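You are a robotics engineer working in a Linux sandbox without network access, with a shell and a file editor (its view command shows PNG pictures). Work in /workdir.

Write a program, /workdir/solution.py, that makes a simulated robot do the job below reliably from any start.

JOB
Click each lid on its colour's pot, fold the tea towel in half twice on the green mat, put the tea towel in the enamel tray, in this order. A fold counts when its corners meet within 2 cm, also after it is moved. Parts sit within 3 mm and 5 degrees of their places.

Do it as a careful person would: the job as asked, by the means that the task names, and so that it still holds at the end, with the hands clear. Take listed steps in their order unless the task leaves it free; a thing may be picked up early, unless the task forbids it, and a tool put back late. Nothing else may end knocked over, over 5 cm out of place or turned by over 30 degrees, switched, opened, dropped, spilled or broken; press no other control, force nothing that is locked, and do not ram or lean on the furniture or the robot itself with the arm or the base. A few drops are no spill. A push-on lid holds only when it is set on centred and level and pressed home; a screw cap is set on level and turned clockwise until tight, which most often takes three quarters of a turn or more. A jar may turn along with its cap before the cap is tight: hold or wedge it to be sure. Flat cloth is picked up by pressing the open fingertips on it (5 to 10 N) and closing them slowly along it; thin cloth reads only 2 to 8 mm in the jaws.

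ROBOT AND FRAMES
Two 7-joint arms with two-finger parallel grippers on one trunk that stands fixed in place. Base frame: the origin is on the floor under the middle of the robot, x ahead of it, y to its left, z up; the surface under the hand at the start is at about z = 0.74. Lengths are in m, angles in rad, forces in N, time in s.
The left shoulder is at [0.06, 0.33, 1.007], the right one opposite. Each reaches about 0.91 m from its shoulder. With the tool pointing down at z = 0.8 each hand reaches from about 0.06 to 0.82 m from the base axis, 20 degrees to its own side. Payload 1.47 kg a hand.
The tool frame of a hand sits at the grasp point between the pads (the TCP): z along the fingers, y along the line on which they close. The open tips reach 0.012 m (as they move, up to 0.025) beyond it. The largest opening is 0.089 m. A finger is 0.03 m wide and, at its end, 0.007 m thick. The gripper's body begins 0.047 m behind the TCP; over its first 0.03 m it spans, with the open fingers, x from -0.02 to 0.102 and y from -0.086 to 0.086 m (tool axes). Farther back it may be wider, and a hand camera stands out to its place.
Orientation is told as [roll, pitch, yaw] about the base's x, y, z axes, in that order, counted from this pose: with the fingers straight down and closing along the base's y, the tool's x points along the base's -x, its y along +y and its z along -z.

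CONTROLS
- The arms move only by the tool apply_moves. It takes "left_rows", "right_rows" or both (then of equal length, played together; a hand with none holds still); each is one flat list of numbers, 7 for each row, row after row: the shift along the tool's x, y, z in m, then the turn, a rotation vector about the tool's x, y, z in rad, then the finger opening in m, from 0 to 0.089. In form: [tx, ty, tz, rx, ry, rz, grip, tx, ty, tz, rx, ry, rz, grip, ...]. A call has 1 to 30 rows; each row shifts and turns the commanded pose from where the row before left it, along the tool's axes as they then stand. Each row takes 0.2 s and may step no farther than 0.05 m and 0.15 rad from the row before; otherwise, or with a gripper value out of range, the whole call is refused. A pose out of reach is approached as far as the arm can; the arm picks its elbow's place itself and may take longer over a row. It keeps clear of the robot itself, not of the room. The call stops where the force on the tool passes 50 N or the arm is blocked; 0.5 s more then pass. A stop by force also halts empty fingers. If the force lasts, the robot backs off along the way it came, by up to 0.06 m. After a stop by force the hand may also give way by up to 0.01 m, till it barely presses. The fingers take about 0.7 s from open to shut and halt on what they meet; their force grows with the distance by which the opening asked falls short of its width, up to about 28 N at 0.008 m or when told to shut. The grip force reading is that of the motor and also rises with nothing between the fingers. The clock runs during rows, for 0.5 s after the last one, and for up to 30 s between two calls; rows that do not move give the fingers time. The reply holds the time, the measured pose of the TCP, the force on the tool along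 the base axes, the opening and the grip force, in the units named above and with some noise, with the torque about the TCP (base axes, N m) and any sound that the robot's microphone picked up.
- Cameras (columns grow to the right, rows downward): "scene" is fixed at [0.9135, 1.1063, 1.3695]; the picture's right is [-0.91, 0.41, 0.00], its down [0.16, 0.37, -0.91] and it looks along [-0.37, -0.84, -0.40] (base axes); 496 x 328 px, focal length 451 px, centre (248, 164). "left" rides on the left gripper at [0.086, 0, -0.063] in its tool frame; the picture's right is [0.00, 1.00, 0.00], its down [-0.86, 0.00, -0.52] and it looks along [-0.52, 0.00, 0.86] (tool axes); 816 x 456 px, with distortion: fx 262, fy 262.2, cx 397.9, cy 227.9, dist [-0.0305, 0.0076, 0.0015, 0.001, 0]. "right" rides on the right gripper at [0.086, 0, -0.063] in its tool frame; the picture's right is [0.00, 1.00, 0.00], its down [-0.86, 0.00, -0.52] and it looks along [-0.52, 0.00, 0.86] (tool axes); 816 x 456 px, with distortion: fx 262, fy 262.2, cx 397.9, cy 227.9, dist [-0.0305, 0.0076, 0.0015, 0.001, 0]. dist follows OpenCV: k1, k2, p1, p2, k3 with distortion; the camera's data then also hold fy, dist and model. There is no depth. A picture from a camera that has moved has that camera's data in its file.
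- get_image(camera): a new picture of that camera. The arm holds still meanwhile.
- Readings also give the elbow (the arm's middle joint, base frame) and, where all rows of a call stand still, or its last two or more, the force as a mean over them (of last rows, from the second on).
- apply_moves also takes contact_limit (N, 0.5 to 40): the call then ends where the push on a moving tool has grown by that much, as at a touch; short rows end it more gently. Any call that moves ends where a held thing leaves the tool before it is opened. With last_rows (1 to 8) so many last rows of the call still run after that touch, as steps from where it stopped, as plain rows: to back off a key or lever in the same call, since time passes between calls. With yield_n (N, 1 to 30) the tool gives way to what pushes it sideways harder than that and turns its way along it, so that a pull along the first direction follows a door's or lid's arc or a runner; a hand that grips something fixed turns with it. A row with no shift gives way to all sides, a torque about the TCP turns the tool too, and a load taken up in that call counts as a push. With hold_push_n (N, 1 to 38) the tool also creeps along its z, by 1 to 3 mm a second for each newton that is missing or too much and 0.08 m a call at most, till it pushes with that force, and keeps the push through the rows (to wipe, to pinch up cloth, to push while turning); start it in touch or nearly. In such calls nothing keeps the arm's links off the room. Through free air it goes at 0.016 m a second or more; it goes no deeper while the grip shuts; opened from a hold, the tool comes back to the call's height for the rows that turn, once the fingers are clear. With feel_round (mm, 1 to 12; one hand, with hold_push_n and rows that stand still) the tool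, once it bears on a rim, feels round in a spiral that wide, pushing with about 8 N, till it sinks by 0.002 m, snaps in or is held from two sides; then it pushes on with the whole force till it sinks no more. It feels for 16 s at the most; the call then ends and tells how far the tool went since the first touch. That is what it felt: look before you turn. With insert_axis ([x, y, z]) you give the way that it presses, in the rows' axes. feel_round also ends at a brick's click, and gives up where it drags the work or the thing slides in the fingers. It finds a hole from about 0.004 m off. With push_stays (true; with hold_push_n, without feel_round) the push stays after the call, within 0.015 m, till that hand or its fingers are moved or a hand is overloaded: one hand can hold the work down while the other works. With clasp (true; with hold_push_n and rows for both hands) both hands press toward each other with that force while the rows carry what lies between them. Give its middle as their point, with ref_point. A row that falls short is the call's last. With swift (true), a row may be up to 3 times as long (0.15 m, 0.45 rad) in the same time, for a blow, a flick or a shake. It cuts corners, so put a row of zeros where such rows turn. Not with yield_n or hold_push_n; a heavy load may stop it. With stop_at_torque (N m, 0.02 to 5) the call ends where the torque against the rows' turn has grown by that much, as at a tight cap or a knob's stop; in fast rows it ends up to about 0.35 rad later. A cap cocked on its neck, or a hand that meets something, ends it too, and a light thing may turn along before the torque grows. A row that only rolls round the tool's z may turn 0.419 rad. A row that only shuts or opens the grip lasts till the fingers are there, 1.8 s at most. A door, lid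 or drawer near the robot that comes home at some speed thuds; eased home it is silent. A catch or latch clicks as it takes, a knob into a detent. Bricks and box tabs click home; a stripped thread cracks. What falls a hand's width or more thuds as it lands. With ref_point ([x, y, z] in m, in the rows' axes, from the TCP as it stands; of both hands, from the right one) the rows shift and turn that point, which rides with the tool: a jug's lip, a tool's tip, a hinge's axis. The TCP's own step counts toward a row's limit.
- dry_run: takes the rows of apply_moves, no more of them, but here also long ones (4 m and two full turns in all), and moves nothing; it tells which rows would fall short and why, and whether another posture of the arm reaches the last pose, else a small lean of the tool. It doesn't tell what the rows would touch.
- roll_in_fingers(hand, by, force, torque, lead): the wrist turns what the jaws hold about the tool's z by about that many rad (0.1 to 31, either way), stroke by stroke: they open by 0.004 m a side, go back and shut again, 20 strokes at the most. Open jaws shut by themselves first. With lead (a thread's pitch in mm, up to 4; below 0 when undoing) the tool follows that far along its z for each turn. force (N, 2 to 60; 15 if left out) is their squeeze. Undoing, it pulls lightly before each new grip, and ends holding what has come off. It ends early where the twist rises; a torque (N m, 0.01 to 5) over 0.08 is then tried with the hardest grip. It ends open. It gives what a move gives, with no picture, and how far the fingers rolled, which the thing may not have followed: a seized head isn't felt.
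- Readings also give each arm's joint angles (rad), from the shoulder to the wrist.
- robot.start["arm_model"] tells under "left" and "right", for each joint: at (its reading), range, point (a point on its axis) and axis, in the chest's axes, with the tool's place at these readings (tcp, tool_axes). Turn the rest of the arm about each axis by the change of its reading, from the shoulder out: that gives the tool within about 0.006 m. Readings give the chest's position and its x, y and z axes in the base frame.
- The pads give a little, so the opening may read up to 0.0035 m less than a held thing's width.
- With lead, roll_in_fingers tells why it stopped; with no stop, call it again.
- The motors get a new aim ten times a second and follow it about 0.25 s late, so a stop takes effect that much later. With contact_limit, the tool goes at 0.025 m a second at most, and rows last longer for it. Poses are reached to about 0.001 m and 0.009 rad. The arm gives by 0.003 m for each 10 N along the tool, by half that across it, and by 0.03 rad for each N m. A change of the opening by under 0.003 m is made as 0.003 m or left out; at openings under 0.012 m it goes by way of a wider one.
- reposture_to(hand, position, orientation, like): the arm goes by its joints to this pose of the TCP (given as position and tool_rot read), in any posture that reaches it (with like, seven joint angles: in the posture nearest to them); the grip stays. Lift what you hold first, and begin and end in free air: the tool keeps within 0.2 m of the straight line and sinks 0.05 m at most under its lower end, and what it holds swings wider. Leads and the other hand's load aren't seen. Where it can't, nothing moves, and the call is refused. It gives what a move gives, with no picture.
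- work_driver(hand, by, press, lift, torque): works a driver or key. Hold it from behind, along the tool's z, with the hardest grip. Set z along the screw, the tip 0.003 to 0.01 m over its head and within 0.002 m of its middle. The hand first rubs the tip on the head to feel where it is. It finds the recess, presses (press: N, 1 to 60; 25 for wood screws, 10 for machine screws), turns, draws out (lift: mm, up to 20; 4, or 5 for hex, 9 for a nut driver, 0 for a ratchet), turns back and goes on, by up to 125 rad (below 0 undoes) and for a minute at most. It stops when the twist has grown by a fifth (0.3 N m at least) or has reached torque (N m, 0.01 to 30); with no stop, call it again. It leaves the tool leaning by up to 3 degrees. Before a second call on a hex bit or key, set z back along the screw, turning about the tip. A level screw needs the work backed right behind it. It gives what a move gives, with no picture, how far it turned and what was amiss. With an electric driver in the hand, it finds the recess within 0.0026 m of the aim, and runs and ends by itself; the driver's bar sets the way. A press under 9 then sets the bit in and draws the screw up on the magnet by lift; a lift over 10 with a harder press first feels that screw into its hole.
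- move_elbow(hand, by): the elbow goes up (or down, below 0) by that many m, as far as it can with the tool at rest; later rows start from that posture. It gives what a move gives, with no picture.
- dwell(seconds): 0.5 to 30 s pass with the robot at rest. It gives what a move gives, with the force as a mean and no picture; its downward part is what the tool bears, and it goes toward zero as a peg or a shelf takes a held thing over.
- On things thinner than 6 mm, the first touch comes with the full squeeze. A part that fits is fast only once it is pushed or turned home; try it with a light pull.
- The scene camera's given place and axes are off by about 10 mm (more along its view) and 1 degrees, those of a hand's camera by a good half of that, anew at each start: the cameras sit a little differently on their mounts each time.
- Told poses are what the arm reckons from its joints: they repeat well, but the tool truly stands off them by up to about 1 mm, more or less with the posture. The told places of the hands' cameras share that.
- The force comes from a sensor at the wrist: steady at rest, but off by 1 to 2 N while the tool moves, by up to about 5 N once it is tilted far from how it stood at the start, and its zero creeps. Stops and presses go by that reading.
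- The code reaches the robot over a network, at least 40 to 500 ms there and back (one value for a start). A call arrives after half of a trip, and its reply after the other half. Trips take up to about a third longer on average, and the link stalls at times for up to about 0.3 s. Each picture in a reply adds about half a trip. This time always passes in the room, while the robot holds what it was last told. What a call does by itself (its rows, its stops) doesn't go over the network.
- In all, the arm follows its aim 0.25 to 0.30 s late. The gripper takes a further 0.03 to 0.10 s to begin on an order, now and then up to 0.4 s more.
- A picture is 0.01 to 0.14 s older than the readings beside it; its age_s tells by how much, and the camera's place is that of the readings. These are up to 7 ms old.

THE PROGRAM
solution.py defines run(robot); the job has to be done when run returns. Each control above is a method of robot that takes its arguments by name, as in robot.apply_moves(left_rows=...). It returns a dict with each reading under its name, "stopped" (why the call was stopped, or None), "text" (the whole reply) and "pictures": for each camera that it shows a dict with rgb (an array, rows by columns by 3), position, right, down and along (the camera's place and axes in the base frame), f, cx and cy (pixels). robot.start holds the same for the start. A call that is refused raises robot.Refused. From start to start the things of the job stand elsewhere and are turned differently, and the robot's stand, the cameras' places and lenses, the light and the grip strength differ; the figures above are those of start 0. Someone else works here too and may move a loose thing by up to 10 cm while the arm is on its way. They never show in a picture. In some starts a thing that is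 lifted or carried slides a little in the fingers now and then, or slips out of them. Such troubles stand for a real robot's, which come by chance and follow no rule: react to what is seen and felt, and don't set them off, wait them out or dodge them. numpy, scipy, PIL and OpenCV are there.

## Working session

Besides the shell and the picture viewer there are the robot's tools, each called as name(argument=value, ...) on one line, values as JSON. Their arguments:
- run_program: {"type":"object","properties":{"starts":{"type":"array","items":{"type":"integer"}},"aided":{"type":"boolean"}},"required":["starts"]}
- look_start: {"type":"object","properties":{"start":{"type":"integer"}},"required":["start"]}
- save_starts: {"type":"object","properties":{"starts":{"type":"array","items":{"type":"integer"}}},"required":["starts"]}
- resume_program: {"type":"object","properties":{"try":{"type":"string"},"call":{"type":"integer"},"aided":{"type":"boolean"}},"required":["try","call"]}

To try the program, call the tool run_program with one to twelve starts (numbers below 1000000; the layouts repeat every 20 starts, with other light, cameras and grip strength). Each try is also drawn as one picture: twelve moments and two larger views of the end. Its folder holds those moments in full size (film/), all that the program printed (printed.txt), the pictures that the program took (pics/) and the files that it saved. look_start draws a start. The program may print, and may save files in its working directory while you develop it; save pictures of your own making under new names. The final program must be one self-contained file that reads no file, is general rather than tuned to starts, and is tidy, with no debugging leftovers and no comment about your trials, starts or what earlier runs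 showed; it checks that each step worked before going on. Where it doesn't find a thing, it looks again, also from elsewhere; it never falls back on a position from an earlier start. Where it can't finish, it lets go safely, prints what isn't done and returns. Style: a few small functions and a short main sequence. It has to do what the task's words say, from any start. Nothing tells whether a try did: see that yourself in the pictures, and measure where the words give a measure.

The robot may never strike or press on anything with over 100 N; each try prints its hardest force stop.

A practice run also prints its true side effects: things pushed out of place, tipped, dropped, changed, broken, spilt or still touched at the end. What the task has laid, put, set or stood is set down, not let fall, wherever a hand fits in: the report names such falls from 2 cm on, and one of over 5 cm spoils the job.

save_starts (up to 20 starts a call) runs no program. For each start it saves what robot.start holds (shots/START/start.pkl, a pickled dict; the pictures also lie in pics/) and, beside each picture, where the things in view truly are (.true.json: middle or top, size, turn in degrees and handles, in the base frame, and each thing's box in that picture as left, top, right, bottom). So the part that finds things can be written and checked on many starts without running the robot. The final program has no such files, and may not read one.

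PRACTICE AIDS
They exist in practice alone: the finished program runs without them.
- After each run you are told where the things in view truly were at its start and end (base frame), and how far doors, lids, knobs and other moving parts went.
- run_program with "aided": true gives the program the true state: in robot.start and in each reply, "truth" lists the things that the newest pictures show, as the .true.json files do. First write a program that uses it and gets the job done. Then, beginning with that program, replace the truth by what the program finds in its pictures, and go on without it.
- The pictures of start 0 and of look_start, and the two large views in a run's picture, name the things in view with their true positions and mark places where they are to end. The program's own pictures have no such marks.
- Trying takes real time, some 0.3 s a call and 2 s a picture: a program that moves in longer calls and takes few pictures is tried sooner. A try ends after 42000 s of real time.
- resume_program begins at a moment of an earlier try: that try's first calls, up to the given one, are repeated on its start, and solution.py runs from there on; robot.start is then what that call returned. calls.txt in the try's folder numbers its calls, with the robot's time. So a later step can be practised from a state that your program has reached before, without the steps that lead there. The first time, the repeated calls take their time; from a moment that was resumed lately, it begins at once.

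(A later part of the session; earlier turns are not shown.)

```bash
cd /workdir; cat dev/e_base.py; echo ------------; cat dev/x3_base.py; echo ------------; cat dev/x5.py; echo -----------; cat dev/x4.py; echo ----; cat dev/mk.sh dev/xmk.sh dev/wrap.py
```

```text
X, Y = np.array([1.0, 0]), np.array([0, 1.0])
def C4(rig): return np.array([x for x in rig.last['truth'] if x['name'] == 'tea towel'][0]['own_corners'])
def mm(v): return np.round(1e3 * np.asarray(v)).astype(int).tolist()
def worst(rig):
    C = C4(rig); return max(norm(a - b) for a in C for b in C)
def rel(rig, tag):
    C = C4(rig); m = C.mean(0)
    log('L', tag, 'x', mm((C - m)[:, 0]), 'y', mm((C - m)[:, 1]), 'z', mm(C[:, 2] - 0.74), 'max', mm(worst(rig)), 'at', mm(m[:2]), 'gaps', [float(rig.gap(h)) for h in HANDS])
def scoop(xy, height, yaw, way, lean, gap=0.005):
    tips = np.r_[xy, TABLE + height] + gap / 2 * np.r_[way * np.cos(lean), np.sin(lean)]
    return np.r_[tips - (0.024 - 0.0115 * (gap / 0.085) ** 3) * tool_axes(yaw, way * lean)[:, 2], yaw, way * lean]
def follow(rig, hand, poses, gaps):
    rig.grip[hand] = gaps[-1]
    return rig.play({hand: [row(a, b, gap) for a, b, gap in zip([rig.pose(hand)] + poses, poses, gaps)]})
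def clamp(rig, hand, xy, height, yaw, way, lean, opening):
    gaps = np.linspace(opening, 0.013, 8)[1:]
    follow(rig, hand, [scoop(xy, height, yaw, way, lean, g) for g in [*gaps, 0.005, 0.005]], [*gaps, 0, 0])
def table_edge(view, mat):
    cells = grid(mat - [0.2, MAT_HALF[1] + 0.1], mat + [0.2, -MAT_HALF[1] - 0.006], 0.001)
    wood = view.read(colour_masks(view)['wood'], cells, TABLE) > 0.5
    return np.median([cells[0, line.argmax(), 1] for line in wood if line[-1] and not line[0]]) - 0.002
def packet_end(rig, near, yaw=-PI / 2, hand='right'):
    rig.go({hand: [rig.nudged(hand, z=max(0, 0.82 - rig.pose(hand)[2])), camera_over(near, 0.24, yaw)]}, swift=True, grip=0.085)
    view = rig.view(hand)
    outline = towel_outline(view, near + [0, 0.06], np.array([0.2, 0.24]), TABLE + 0.003, rig.mat)
    along = long_axis(outline); t = outline @ across(along); s = outline @ along
    t = t[s < s.min() + 0.1]
    middle = along * s.mean() + across(along) * np.mean(np.percentile(t, [8, 92]))
    return exit_point(outline, middle, -along), along, view
def slide(rig, hand, start, yaw, end, turn):
    first, last = [touching(hand, xy, TABLE + 0.03, a) for xy, a in ((start, yaw), (end, yaw + turn))]
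    come_down(rig, {hand: first}, 0.085)
    path = np.linspace(first, last, int(max(norm(end - start) / 0.01, abs(turn) / 0.05)) + 2)
    rows = [[0.0002 * (-1) ** k, 0, 0, 0, 0, 0, 0.085] for k in range(4)] + [row(a, b, 0.085) for a, b in zip(path, path[1:])]
    rig.play({hand: rows}, hold_push_n=4)
def to_edge(rig, near):
    edge = None
    for k in range(4):
        end, along, view = packet_end(rig, near); rel(rig, 'look')
        if k == 1 or edge is None: edge = table_edge(view, rig.mat) if k else rig.mat[1] - 0.35
        aim = np.array([max(rig.mat[0] - 0.15, 0.38), edge - OVER]); turn = PI / 2 - heading(along)
        log('L end', mm(end), 'turn', round(turn, 3), 'edge', edge)
        if abs(end[1] - aim[1]) < 0.004 and abs(turn) < 0.08: break
        slide(rig, 'right', end + 0.085 * along, heading(along) - PI, aim + 0.085 * Y, turn); near = aim + 0.04 * Y
    return end, edge
def edge_grip(rig, x, edge, lean=0.75):
    P = lambda s, h, g=0.08, l=lean: scoop([x, edge + s], h, -PI, Y, l, g)
    rig.go({'right': [P(-0.05, 0.07)]}, swift=True, grip=0.08)
    rig.go({'right': [P(-0.04, -0.028), P(-0.006, -0.028)]}, step=0.03); rel(rig, 'under'); rig.view('right')
    rig.go({'right': [P(-0.005, 0.004)]}, step=0.012); rel(rig, 'up'); rig.view('right')
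    clamp(rig, 'right', [x, edge - 0.004], 0.007, -PI, Y, lean, 0.08); rel(rig, 'CLAMPED'); rig.view('right')
    rig.go({'right': [P(0.015, 0.08, 0.005, 0.6), P(0.09, 0.19, 0.005, 0.2), P(0.15, 0.25, 0.005, 0)]}, step=0.04); rel(rig, 'hang'); rig.view('right')
def hand_over(rig, apart, lean=0.6):
    spot = np.array([max(rig.mat[0] - 0.18, 0.4), min(-0.1, rig.mat[1] + 0.15)])
    R = lambda s, h, l, g=0.005: scoop(spot + s * X, h, -1.5 * PI, X, l, g)
    L = lambda s, h, a, g=0.07: scoop(spot + s * X + a * Y, h, 1.5 * PI, X, lean, g)
    rig.go({'right': [R(0.22, 0.24, 0.1)]}); rel(rig, 'hang2')
    rig.go({'right': [R(0.2, 0.2, 0.1), R(0.03, 0.06, lean), R(0, 0.045, lean)]}, step=0.035); rel(rig, 'laid'); rig.view('right')
    rig.go({'left': [L(-0.06, 0.12, 0.25), L(-0.04, 0.015, 0.15)]}, swift=True, grip=0.07); rig.view('left')
    for a in np.arange(apart, 0.15, 0.01):
        path = [rig.pose('left'), L(-0.04, 0.012, a), L(0.005, 0.012, a), L(0, 0.045, a), L(0, 0.045, a, 0.005)]
        r = rig.robot.dry_run(left_rows=np.ravel([row(p, q, 0.07) for p, q in zip(path, path[1:])]).tolist()); log('L dry', round(a, 3), r['text'][:200].replace('\n', ' '))
        if 'other arm' not in r['text']: break
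    rig.go({'left': path[1:3]}, step=0.03); rel(rig, 'left under'); rig.view('left')
    rig.go({'left': path[3:4]}, step=0.015); rel(rig, 'left up'); rig.view('left')
    clamp(rig, 'left', spot + a * Y, 0.045, 1.5 * PI, X, lean, 0.07); rel(rig, 'BOTH'); rig.view('left')
    rig.fingers(['right'], [0.03]); rig.go({'right': [R(-0.04, 0.09, lean) - [0, 0.02, 0, 0, 0, 0]]})
    rig.go({'right': [at('right', (0.35, -0.47), 1.05, -PI)]}, swift=True); rel(rig, 'given'); rig.view('left')
    rig.go({'left': [scoop(spot + s * X + a * Y, h, 1.5 * PI, X, l) for s, h, l in ((0.02, 0.1, 0.5), (0.09, 0.2, 0.2), (0.13, 0.27, 0))]}, step=0.04); rel(rig, 'left hang'); rig.view('left')
def into_tray(rig, tray, off):
    P = lambda s, h, l, g=0.005: scoop(tray + s * Y + off * X, h + 0.013, PI, -Y, l, g)
    rig.go({'left': [P(-0.11, 0.255, 0)]}); rel(rig, 'over'); rig.view('left')
    rig.go({'left': [P(-0.105, 0.205, 0), P(-0.06, 0.16, 0.1), P(0.06, 0.04, 0.35)]}, step=0.03); rel(rig, 'in'); rig.view('left')
    rig.go({'left': [P(0.085, 0.012, 0.35)]}, step=0.012); rel(rig, 'down'); rig.view('left')
    rig.fingers(['left'], [0.02]); rig.go({'left': [P(0.125, 0.014, 0.1, 0.02), P(0.125, 0.06, 0, 0.02)]}, step=0.012); rel(rig, 'OFF')
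    look_down(rig, tray + [0.02, 0.03], 0.25, PI)
OVER = 0.026
------------
def end_of(rig, near, inward, hand='right', yaw=-PI):
    """Looks at one end of the folded towel; gives its middle, the way inward from it, its width and the view."""
    rig.go({hand: [rig.nudged(hand, z=max(0, 0.82 - rig.pose(hand)[2])), camera_over(near + 0.02 * inward, 0.25, yaw)]}, swift=True, grip=0.085)
    view = rig.view(hand)
    outline = towel_outline(view, near + 0.05 * inward, np.array([0.2, 0.2]), TABLE + 0.003, rig.mat)
    s = outline @ inward
    outline = outline[s < s.min() + 0.13]
    def misfit(x):
        local = (outline - x[:2]) @ np.c_[towards(x[2]), across(towards(x[2]))]
        return softened(np.maximum(-local[:, 0], abs(local[:, 1]) - x[3]) / 0.002)
    x = least_squares(misfit, np.r_[exit_point(outline, outline.mean(0), -inward), heading(inward), SHORT / 4], x_scale=0.003).x
    return x[:2], towards(x[2]), 2 * x[3], view
def page_turn(rig, off, back=0.028, high=0.13, lean=0.7):
    outline, view = look_at_mat(rig); park(rig, 'left'); edge = table_edge(view, rig.mat) + 0.002; log('L edge', edge)
    end, left = middle_line(outline); along = unit(left - end)
    aim = np.array([max(rig.mat[0] - 0.14, 0.42), edge - OVER])
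    for k in range(3):
        slide(rig, 'right', end + 0.085 * along, heading(along) - PI, aim + 0.085 * Y, PI / 2 - heading(along))
        far_end, inward, width, _ = end_of(rig, aim + LONG * Y, -Y); log('L B', mm(far_end), heading(inward), mm(width), mm(C4(rig)))
        end, along = far_end + LONG * inward, -inward
        if abs(end[1] - aim[1]) < 0.005 and abs(along[0]) < 0.06: break
    x = end[0] + off
    P = lambda s, h, g=0.07, l=0.75: scoop([x, edge + s], h, -PI, Y, l, g)
    rig.go({'right': [P(-0.05, 0.07)]}, swift=True, grip=0.07)
    rig.go({'right': [P(-0.04, -0.024), P(-0.006, -0.024)]}, step=0.03); rig.view('right')
    rig.go({'right': [P(-0.005, 0.003)]}, step=0.012)
    clamp(rig, 'right', [x, edge - 0.004], 0.005, -PI, Y, 0.75, 0.07); log('L CLAMPED', mm(C4(rig)), rig.gap('right')); rig.view('right')
    if not rig.holds('right'): raise Unfinished('no grip')
    depth = edge - 0.004 - end[1]
    start, goal = np.array([x, edge - 0.004]), far_end + (depth + back - 0.022) * inward + off * across(inward)
    def Q(u, h, l, g=0.003): return scoop(start + u * (goal - start), h, -PI + np.clip(u, 0, 1) * (heading(inward) + PI / 2), towards(PI / 2 + np.clip(u, 0, 1) * (heading(inward) + PI / 2)), l, g)
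    for u, h, l in ((0.04, 0.05, 0.7), (0.25, high, 0.3), (0.5, high + 0.02, -0.1), (0.75, high - 0.02, -0.5), (0.93, 0.06, -lean)):
        rig.go({'right': [Q(u, h, l)]}, step=0.03); log('L turn', u, mm(C4(rig))); rig.view('right')
    rig.go({'right': [Q(1, 0.016, -lean)]}, step=0.015); rel(rig, 'placed'); rig.view('right')
    rig.fingers(['right'], [0.014]); rel(rig, 'opened')
    rig.go({'right': [Q(1.08, 0.02, -lean), Q(1.15, 0.06, -lean)]}, step=0.012); rel(rig, 'FOLDED'); rig.view('right')
    rig.go({'right': [camera_over(far_end + 0.07 * inward, 0.25, -PI)]}, swift=True, grip=0.085); rig.view('right')
    return far_end, inward
OVER = 0.026
def slide(rig, hand, start, yaw, end, turn, floor=TABLE):
    first, last = [touching(hand, xy, floor + 0.022, a) for xy, a in ((start, yaw), (end, yaw + turn))]
    come_down(rig, {hand: first}, 0.085)
    path = np.linspace(first, last, int(max(norm(end - start) / 0.01, abs(turn) / 0.05, 3)) + 2)
    rig.play({hand: [[0.0002 * (-1) ** k, 0, 0, 0, 0, 0, 0.085] for k in range(6)]}, hold_push_n=5)
    rig.play({hand: [row(a, b, 0.085) for a, b in zip(path, path[1:])]}, hold_push_n=5)
def slide(rig, hand, start, yaw, end, turn, floor=TABLE):
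    first, last = [touching(hand, xy, floor + 0.022, a) for xy, a in ((start, yaw), (end, yaw + turn))]
    come_down(rig, {hand: first}, 0.085)
    path = np.linspace(first, last, int(max(norm(end - start) / 0.012, abs(turn) / 0.1, 3)) + 2)
    rig.play({hand: [[0.0002 * (-1) ** k, 0, 0, 0, 0, 0, 0.085] for k in range(6)]}, hold_push_n=5)
    rig.play({hand: [row(a, b, 0.085) for a, b in zip(path, path[1:])]}, hold_push_n=5)
def pat(rig, hand, xy, yaw, opening=0.02, floor=TABLE, force=3):
    come_down(rig, {hand: touching(hand, xy, floor + 0.034, yaw)}, opening)
    rig.play({hand: [[0.0002 * (-1) ** k, 0, 0, 0, 0, 0, opening] for k in range(6)]}, hold_push_n=force); rel(rig, 'pressed')
    rig.go({hand: [rig.nudged(hand, z=0.06)]}, swift=True); rel(rig, 'PATTED')
def carry_q(rig, K, yaw, tray, opening=0.064, shut=0, floor=0.013):
    def go(*way, step, **kw): return rig.go({'left': [at('left', xy, TABLE + h, PI) for xy, h in way]}, step=step, **kw)
    come_down(rig, {'left': at('left', K, TABLE + 0.03, yaw)}, opening); gather(rig, ['left'], opening, shut); rel(rig, 'shut'); rig.view('left')
    go((K + 0.01 * Y, 0.06), (K + 0.06 * Y, 0.1), step=0.025); rel(rig, 'lift'); rig.view('left')
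    go((tray - 0.1 * Y, 0.1), (tray + 0.035 * Y, floor + 0.07), step=0.03); rel(rig, 'in'); rig.view('left')
    go((tray + 0.035 * Y, floor + 0.058), (tray + 0.01 * Y, floor + 0.036), (tray + 0.03 * Y, floor + 0.034), step=0.012); rel(rig, 'down'); rig.view('left')
    widen(rig, {'left': -Y}, opening, 3.5); rel(rig, 'OFF')
def edge_take(rig, x, edge, low=-0.028, opening=0.075):
    P = lambda s, h: scoop([x, edge + s], h, -PI, Y, 0.75, opening)
    rig.go({'right': [P(-0.05, 0.07)]}, swift=True, grip=opening)
    rig.go({'right': [P(-0.04, low), P(-0.006, low)]}, step=0.03); rig.view('right')
    rig.go({'right': [P(-0.005, 0.003)]}, step=0.012)
    clamp(rig, 'right', [x, edge - 0.004], 0.006, -PI, Y, 0.75, opening); rel(rig, 'CLAMPED'); rig.view('right')
def tips(point, yaw, lean, gap=0.005):
    return np.r_[point - (0.024 - 0.0115 * (gap / 0.085) ** 3) * tool_axes(yaw, lean)[:, 2], yaw, lean]
def pass_over(rig, x, edge, a=0.025, b=0.052, tilt=0.85):
    apex = np.array([0.45, min(-0.02, rig.mat[1] + 0.2), TABLE + 0.31])
    ends, side = np.array([0, np.sin(tilt), -np.cos(tilt)]), np.array([0, -np.cos(tilt), -np.sin(tilt)])
    R = lambda back=0: tips(apex + a * side + (0.024 - back) * ends, -1.5 * PI, tilt * Y)
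    L = lambda back=0, gap=0.06: tips(apex + b * ends + (0.024 - back) * side, 1.5 * PI, (tilt - PI / 2) * Y, gap)
    rig.go({'right': [tips(np.array([x, edge + 0.01, TABLE + 0.05]), -PI, 0.75 * Y), tips(np.array([x + 0.04, edge + 0.07, TABLE + 0.2]), -1.2 * PI, 0.75 * Y)]}, step=0.04); rel(rig, 'lift'); rig.view('right')
    rig.go({'right': [tips(np.array([x + 0.06, edge + 0.14, TABLE + 0.28]), -1.5 * PI, tilt * Y), R()]}); rel(rig, 'hang'); rig.view('right')
    rig.go({'left': [L(0.12)]}, swift=True, grip=0.06); rig.view('left')
    rig.go({'left': [L(0.05)]}); rig.view('left')
    if not rig.go({'left': [L()]}, step=0.02): log(rig.last['text'][:400])
    rel(rig, 'at it'); rig.view('left')
    gaps = [0.05, 0.04, 0.03, 0.02, 0.013, 0.005, 0.005]
    follow(rig, 'left', [L(0, g) for g in gaps], gaps[:5] + [0, 0]); rel(rig, 'BOTH'); rig.view('left')
    if not rig.holds('left'): raise Unfinished('missed')
    rig.fingers(['right'], [0.02]); rig.go({'right': [R(0.06)]}, step=0.02); rel(rig, 'given'); rig.view('right')
    rig.go({'right': [at('right', (0.35, -0.47), 1.05, -PI)]}, swift=True)
def into_tray(rig, tray, off):
    P = lambda s, h, l: tips(np.r_[tray + s * Y + off * X, TRAY_FLOOR + h], PI, -l * Y)
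    rig.go({'left': [P(-0.11, 0.26, 0)]}); rel(rig, 'over'); rig.view('left')
    rig.go({'left': [P(-0.11, 0.205, 0.1), P(-0.06, 0.155, 0.3)]}, step=0.03); rel(rig, 'touch'); rig.view('left')
    rig.go({'left': [P(0.055, 0.05, 0.6)]}, step=0.03); rel(rig, 'in'); rig.view('left')
    rig.go({'left': [P(0.08, 0.017, 0.6)]}, step=0.012); rel(rig, 'down'); rig.view('left')
    rig.fingers(['left'], [0.016]); rig.go({'left': [P(0.105, 0.025, 0.6), P(0.125, 0.06, 0.6)]}, step=0.012); rel(rig, 'OFF'); rig.view('left')
    look_down(rig, tray + [0.0, 0.03], 0.25, PI)
------------
def run(robot):
    rig = boot(robot, '017_start17'); rel(rig, 'start'); tray = rig.mat + [0.05, 0.49]; edge = -0.57
    end, inward, width, _ = end_of(rig, np.array([0.425, -0.15]), -Y); log('L end', mm(end), heading(inward), width)
    aim = np.array([max(rig.mat[0] - 0.2, 0.36), edge - 0.028 + width / 2])
    slide(rig, 'right', end + 0.1 * inward, heading(inward) - PI / 2, aim + 0.1 * X, -heading(inward)); rel(rig, 'TURNED')
    end, inward, width, view = end_of(rig, aim, X); log('L end', mm(end), heading(inward), width, table_edge(view, rig.mat)); rel(rig, 'look')
    x = (end - width / 2 * across(inward))[0] + 0.025
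    edge_take(rig, x, edge)
    if not rig.holds('right'): return
    pass_over(rig, x, edge)
    into_tray(rig, tray, -0.027); rel(rig, 'END')
-----------
def run(robot):
    rig = boot(robot, '017_start17'); rel(rig, 'start'); tray = rig.mat + [0.05, 0.49]
    end, inward, width, _ = end_of(rig, np.array([0.425, -0.15]), -Y); log('L end', mm(end), heading(inward), width)
    pat(rig, 'right', end + 0.02 * inward - 0.05 * across(inward), -PI / 2); rig.view('right')
    aim = np.array([tray[0], rig.mat[1] + 0.08])
    slide(rig, 'right', end + 0.1 * inward, -PI / 2, aim + 0.1 * Y, -PI / 2 - heading(inward) - PI); rel(rig, 'TURNED')
    park(rig, 'right') if 0 else rig.go({'right': [rig.nudged('right', z=0.06), at('right', (0.35, -0.47), 1.05, -PI)]}, swift=True)
    end, inward, width, _ = end_of(rig, aim, Y, 'left', PI); log('L end', mm(end), heading(inward), width); rel(rig, 'look')
    carry_q(rig, end + 0.145 * inward, heading(inward) + PI / 2, tray)
    look_down(rig, tray - [0.0, 0.06], 0.25, PI); rel(rig, 'END')
----
#!/bin/bash
# usage: mk.sh main.py "traced names"
cd /workdir; { cat src/[0-6]_*.py; cat $1; echo "TRACE = '$2'.split()"; cat dev/wrap.py; } > solution.py; python3 -m pyflakes solution.py 2>/dev/null; python3 -c "import ast;ast.parse(open('/workdir/solution.py').read())"
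#!/bin/bash
cd /workdir; cat dev/x_base.py $1 > /tmp/x_main.py; dev/mk.sh /tmp/x_main.py "$2"


# ======== development wrapper
import pickle as _pickle, time as _time
_LOG = open('log.txt', 'w'); LIDLOG = [False]
def log(*a): print(*a, file=_LOG, flush=True)
def _short(v):
    if isinstance(v, np.ndarray): return str(v.round(4).tolist()) if v.size < 13 else '<%s>' % (v.shape,)
    if isinstance(v, (float, np.floating)): return '%.4f' % v
    if isinstance(v, dict): return '{' + ', '.join('%s: %s' % (k, _short(x)) for k, x in v.items()) + '}'
    if isinstance(v, (list, tuple)): return '(' + ', '.join(map(_short, v[:8])) + ')'
    if isinstance(v, (Rig, View)): return type(v).__name__
    return str(v)
def _towel(r):
    T = [x for x in r.get('truth') or [] if x['name'] == 'tea towel']
    if not T: return ''
    C = np.array(T[0]['own_corners'])
    return 'D%s Z%s' % ([int(1e3 * norm(C[i] - C[j])) for i, j in ((0, 3), (1, 2), (0, 1), (2, 3), (0, 2), (1, 3))], [int(round(1e3 * (z - 0.74))) for z in C[:, 2]])
class _Proxy:
    def __init__(s, robot): s._r = robot; s.start = robot.start; s.Refused = robot.Refused; s.n = 0; s.k = 0; s.rig = None
    def __getattr__(s, name):
        f = getattr(s._r, name)
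        if name == 'dry_run': return f
        def call(**kw):
            t = _time.time(); r = f(**kw); s.k += 1
            if name == 'get_image':
                s.n += 1; _pickle.dump(r, open('shot%03d_%s.pkl' % (s.n, kw['camera']), 'wb'))
                T = [x for x in r.get('truth') or [] if x['name'] == 'tea towel']; extra = ''
                if T:
                    C = np.array(T[0]['own_corners'])
                    extra = '%s open %.2f d %s' % (C.tolist(), T[0]['lies_open'], [int(1e3 * norm(C[i] - C[j])) for i, j in ((0, 3), (1, 2), (0, 1), (2, 3), (0, 2), (1, 3))])
                if LIDLOG[0]: extra = ' '.join('%s t%d' % (x['centre'], x['tilt']) for x in sorted(r.get('truth') or [], key=lambda x: x.get('centre', [0, 0])[1]) if x['name'] in ('pot lid', 'finger paint set'))
                log('  #%d shot%03d_%s' % (s.k, s.n, kw['camera']), extra)
            else:
                hs = [h for h in HANDS if h + '_rows' in kw or kw.get('hand') == h]
                log('  #%d t=%.1f real %.0f' % (s.k, r['time_s'], _time.time() - t), *['%s %s %s F%s gap %.4f %s' % (h[0], r[h + '_position'], np.round(r[h + '_tool_rot'], 2).tolist(), r[h + '_wrist_force'], r[h + '_finger_gap'], r[h + '_gripper_force']) for h in hs],
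                    {k: v for k, v in kw.items() if 'rows' not in k and k != 'swift'} or '', r['stopped'] or '', *[l for l in r['text'].split('\n') if 'heard' in l or 'short' in l or 'felt' in l or 'feel' in l], '' if LIDLOG[0] else _towel(r))
            return r
        return call
def _trace(name):
    f = globals()[name]
    def g(*a, **kw):
        log('>', name, ', '.join(_short(x) for x in a if not isinstance(x, (Rig, View))))
        r = f(*a, **kw)
        log('<', name, _short(r))
        if name == 'true_up': log('mount', a[0].mount['left'].round(4))
        if name == 'calibrate': log('cast', a[0].cast); log('mat', np.r_[a[0].mount['left'], a[0].mount['right'], a[0].mat].round(4))
        return r
    globals()[name] = g
for _n in TRACE: _trace(_n)
_run = run
def run(robot):
    try: _run(_Proxy(robot))
    except Unfinished as e: log('UNFINISHED', e)
    except Exception:
        import traceback; log(traceback.format_exc()); raise
```

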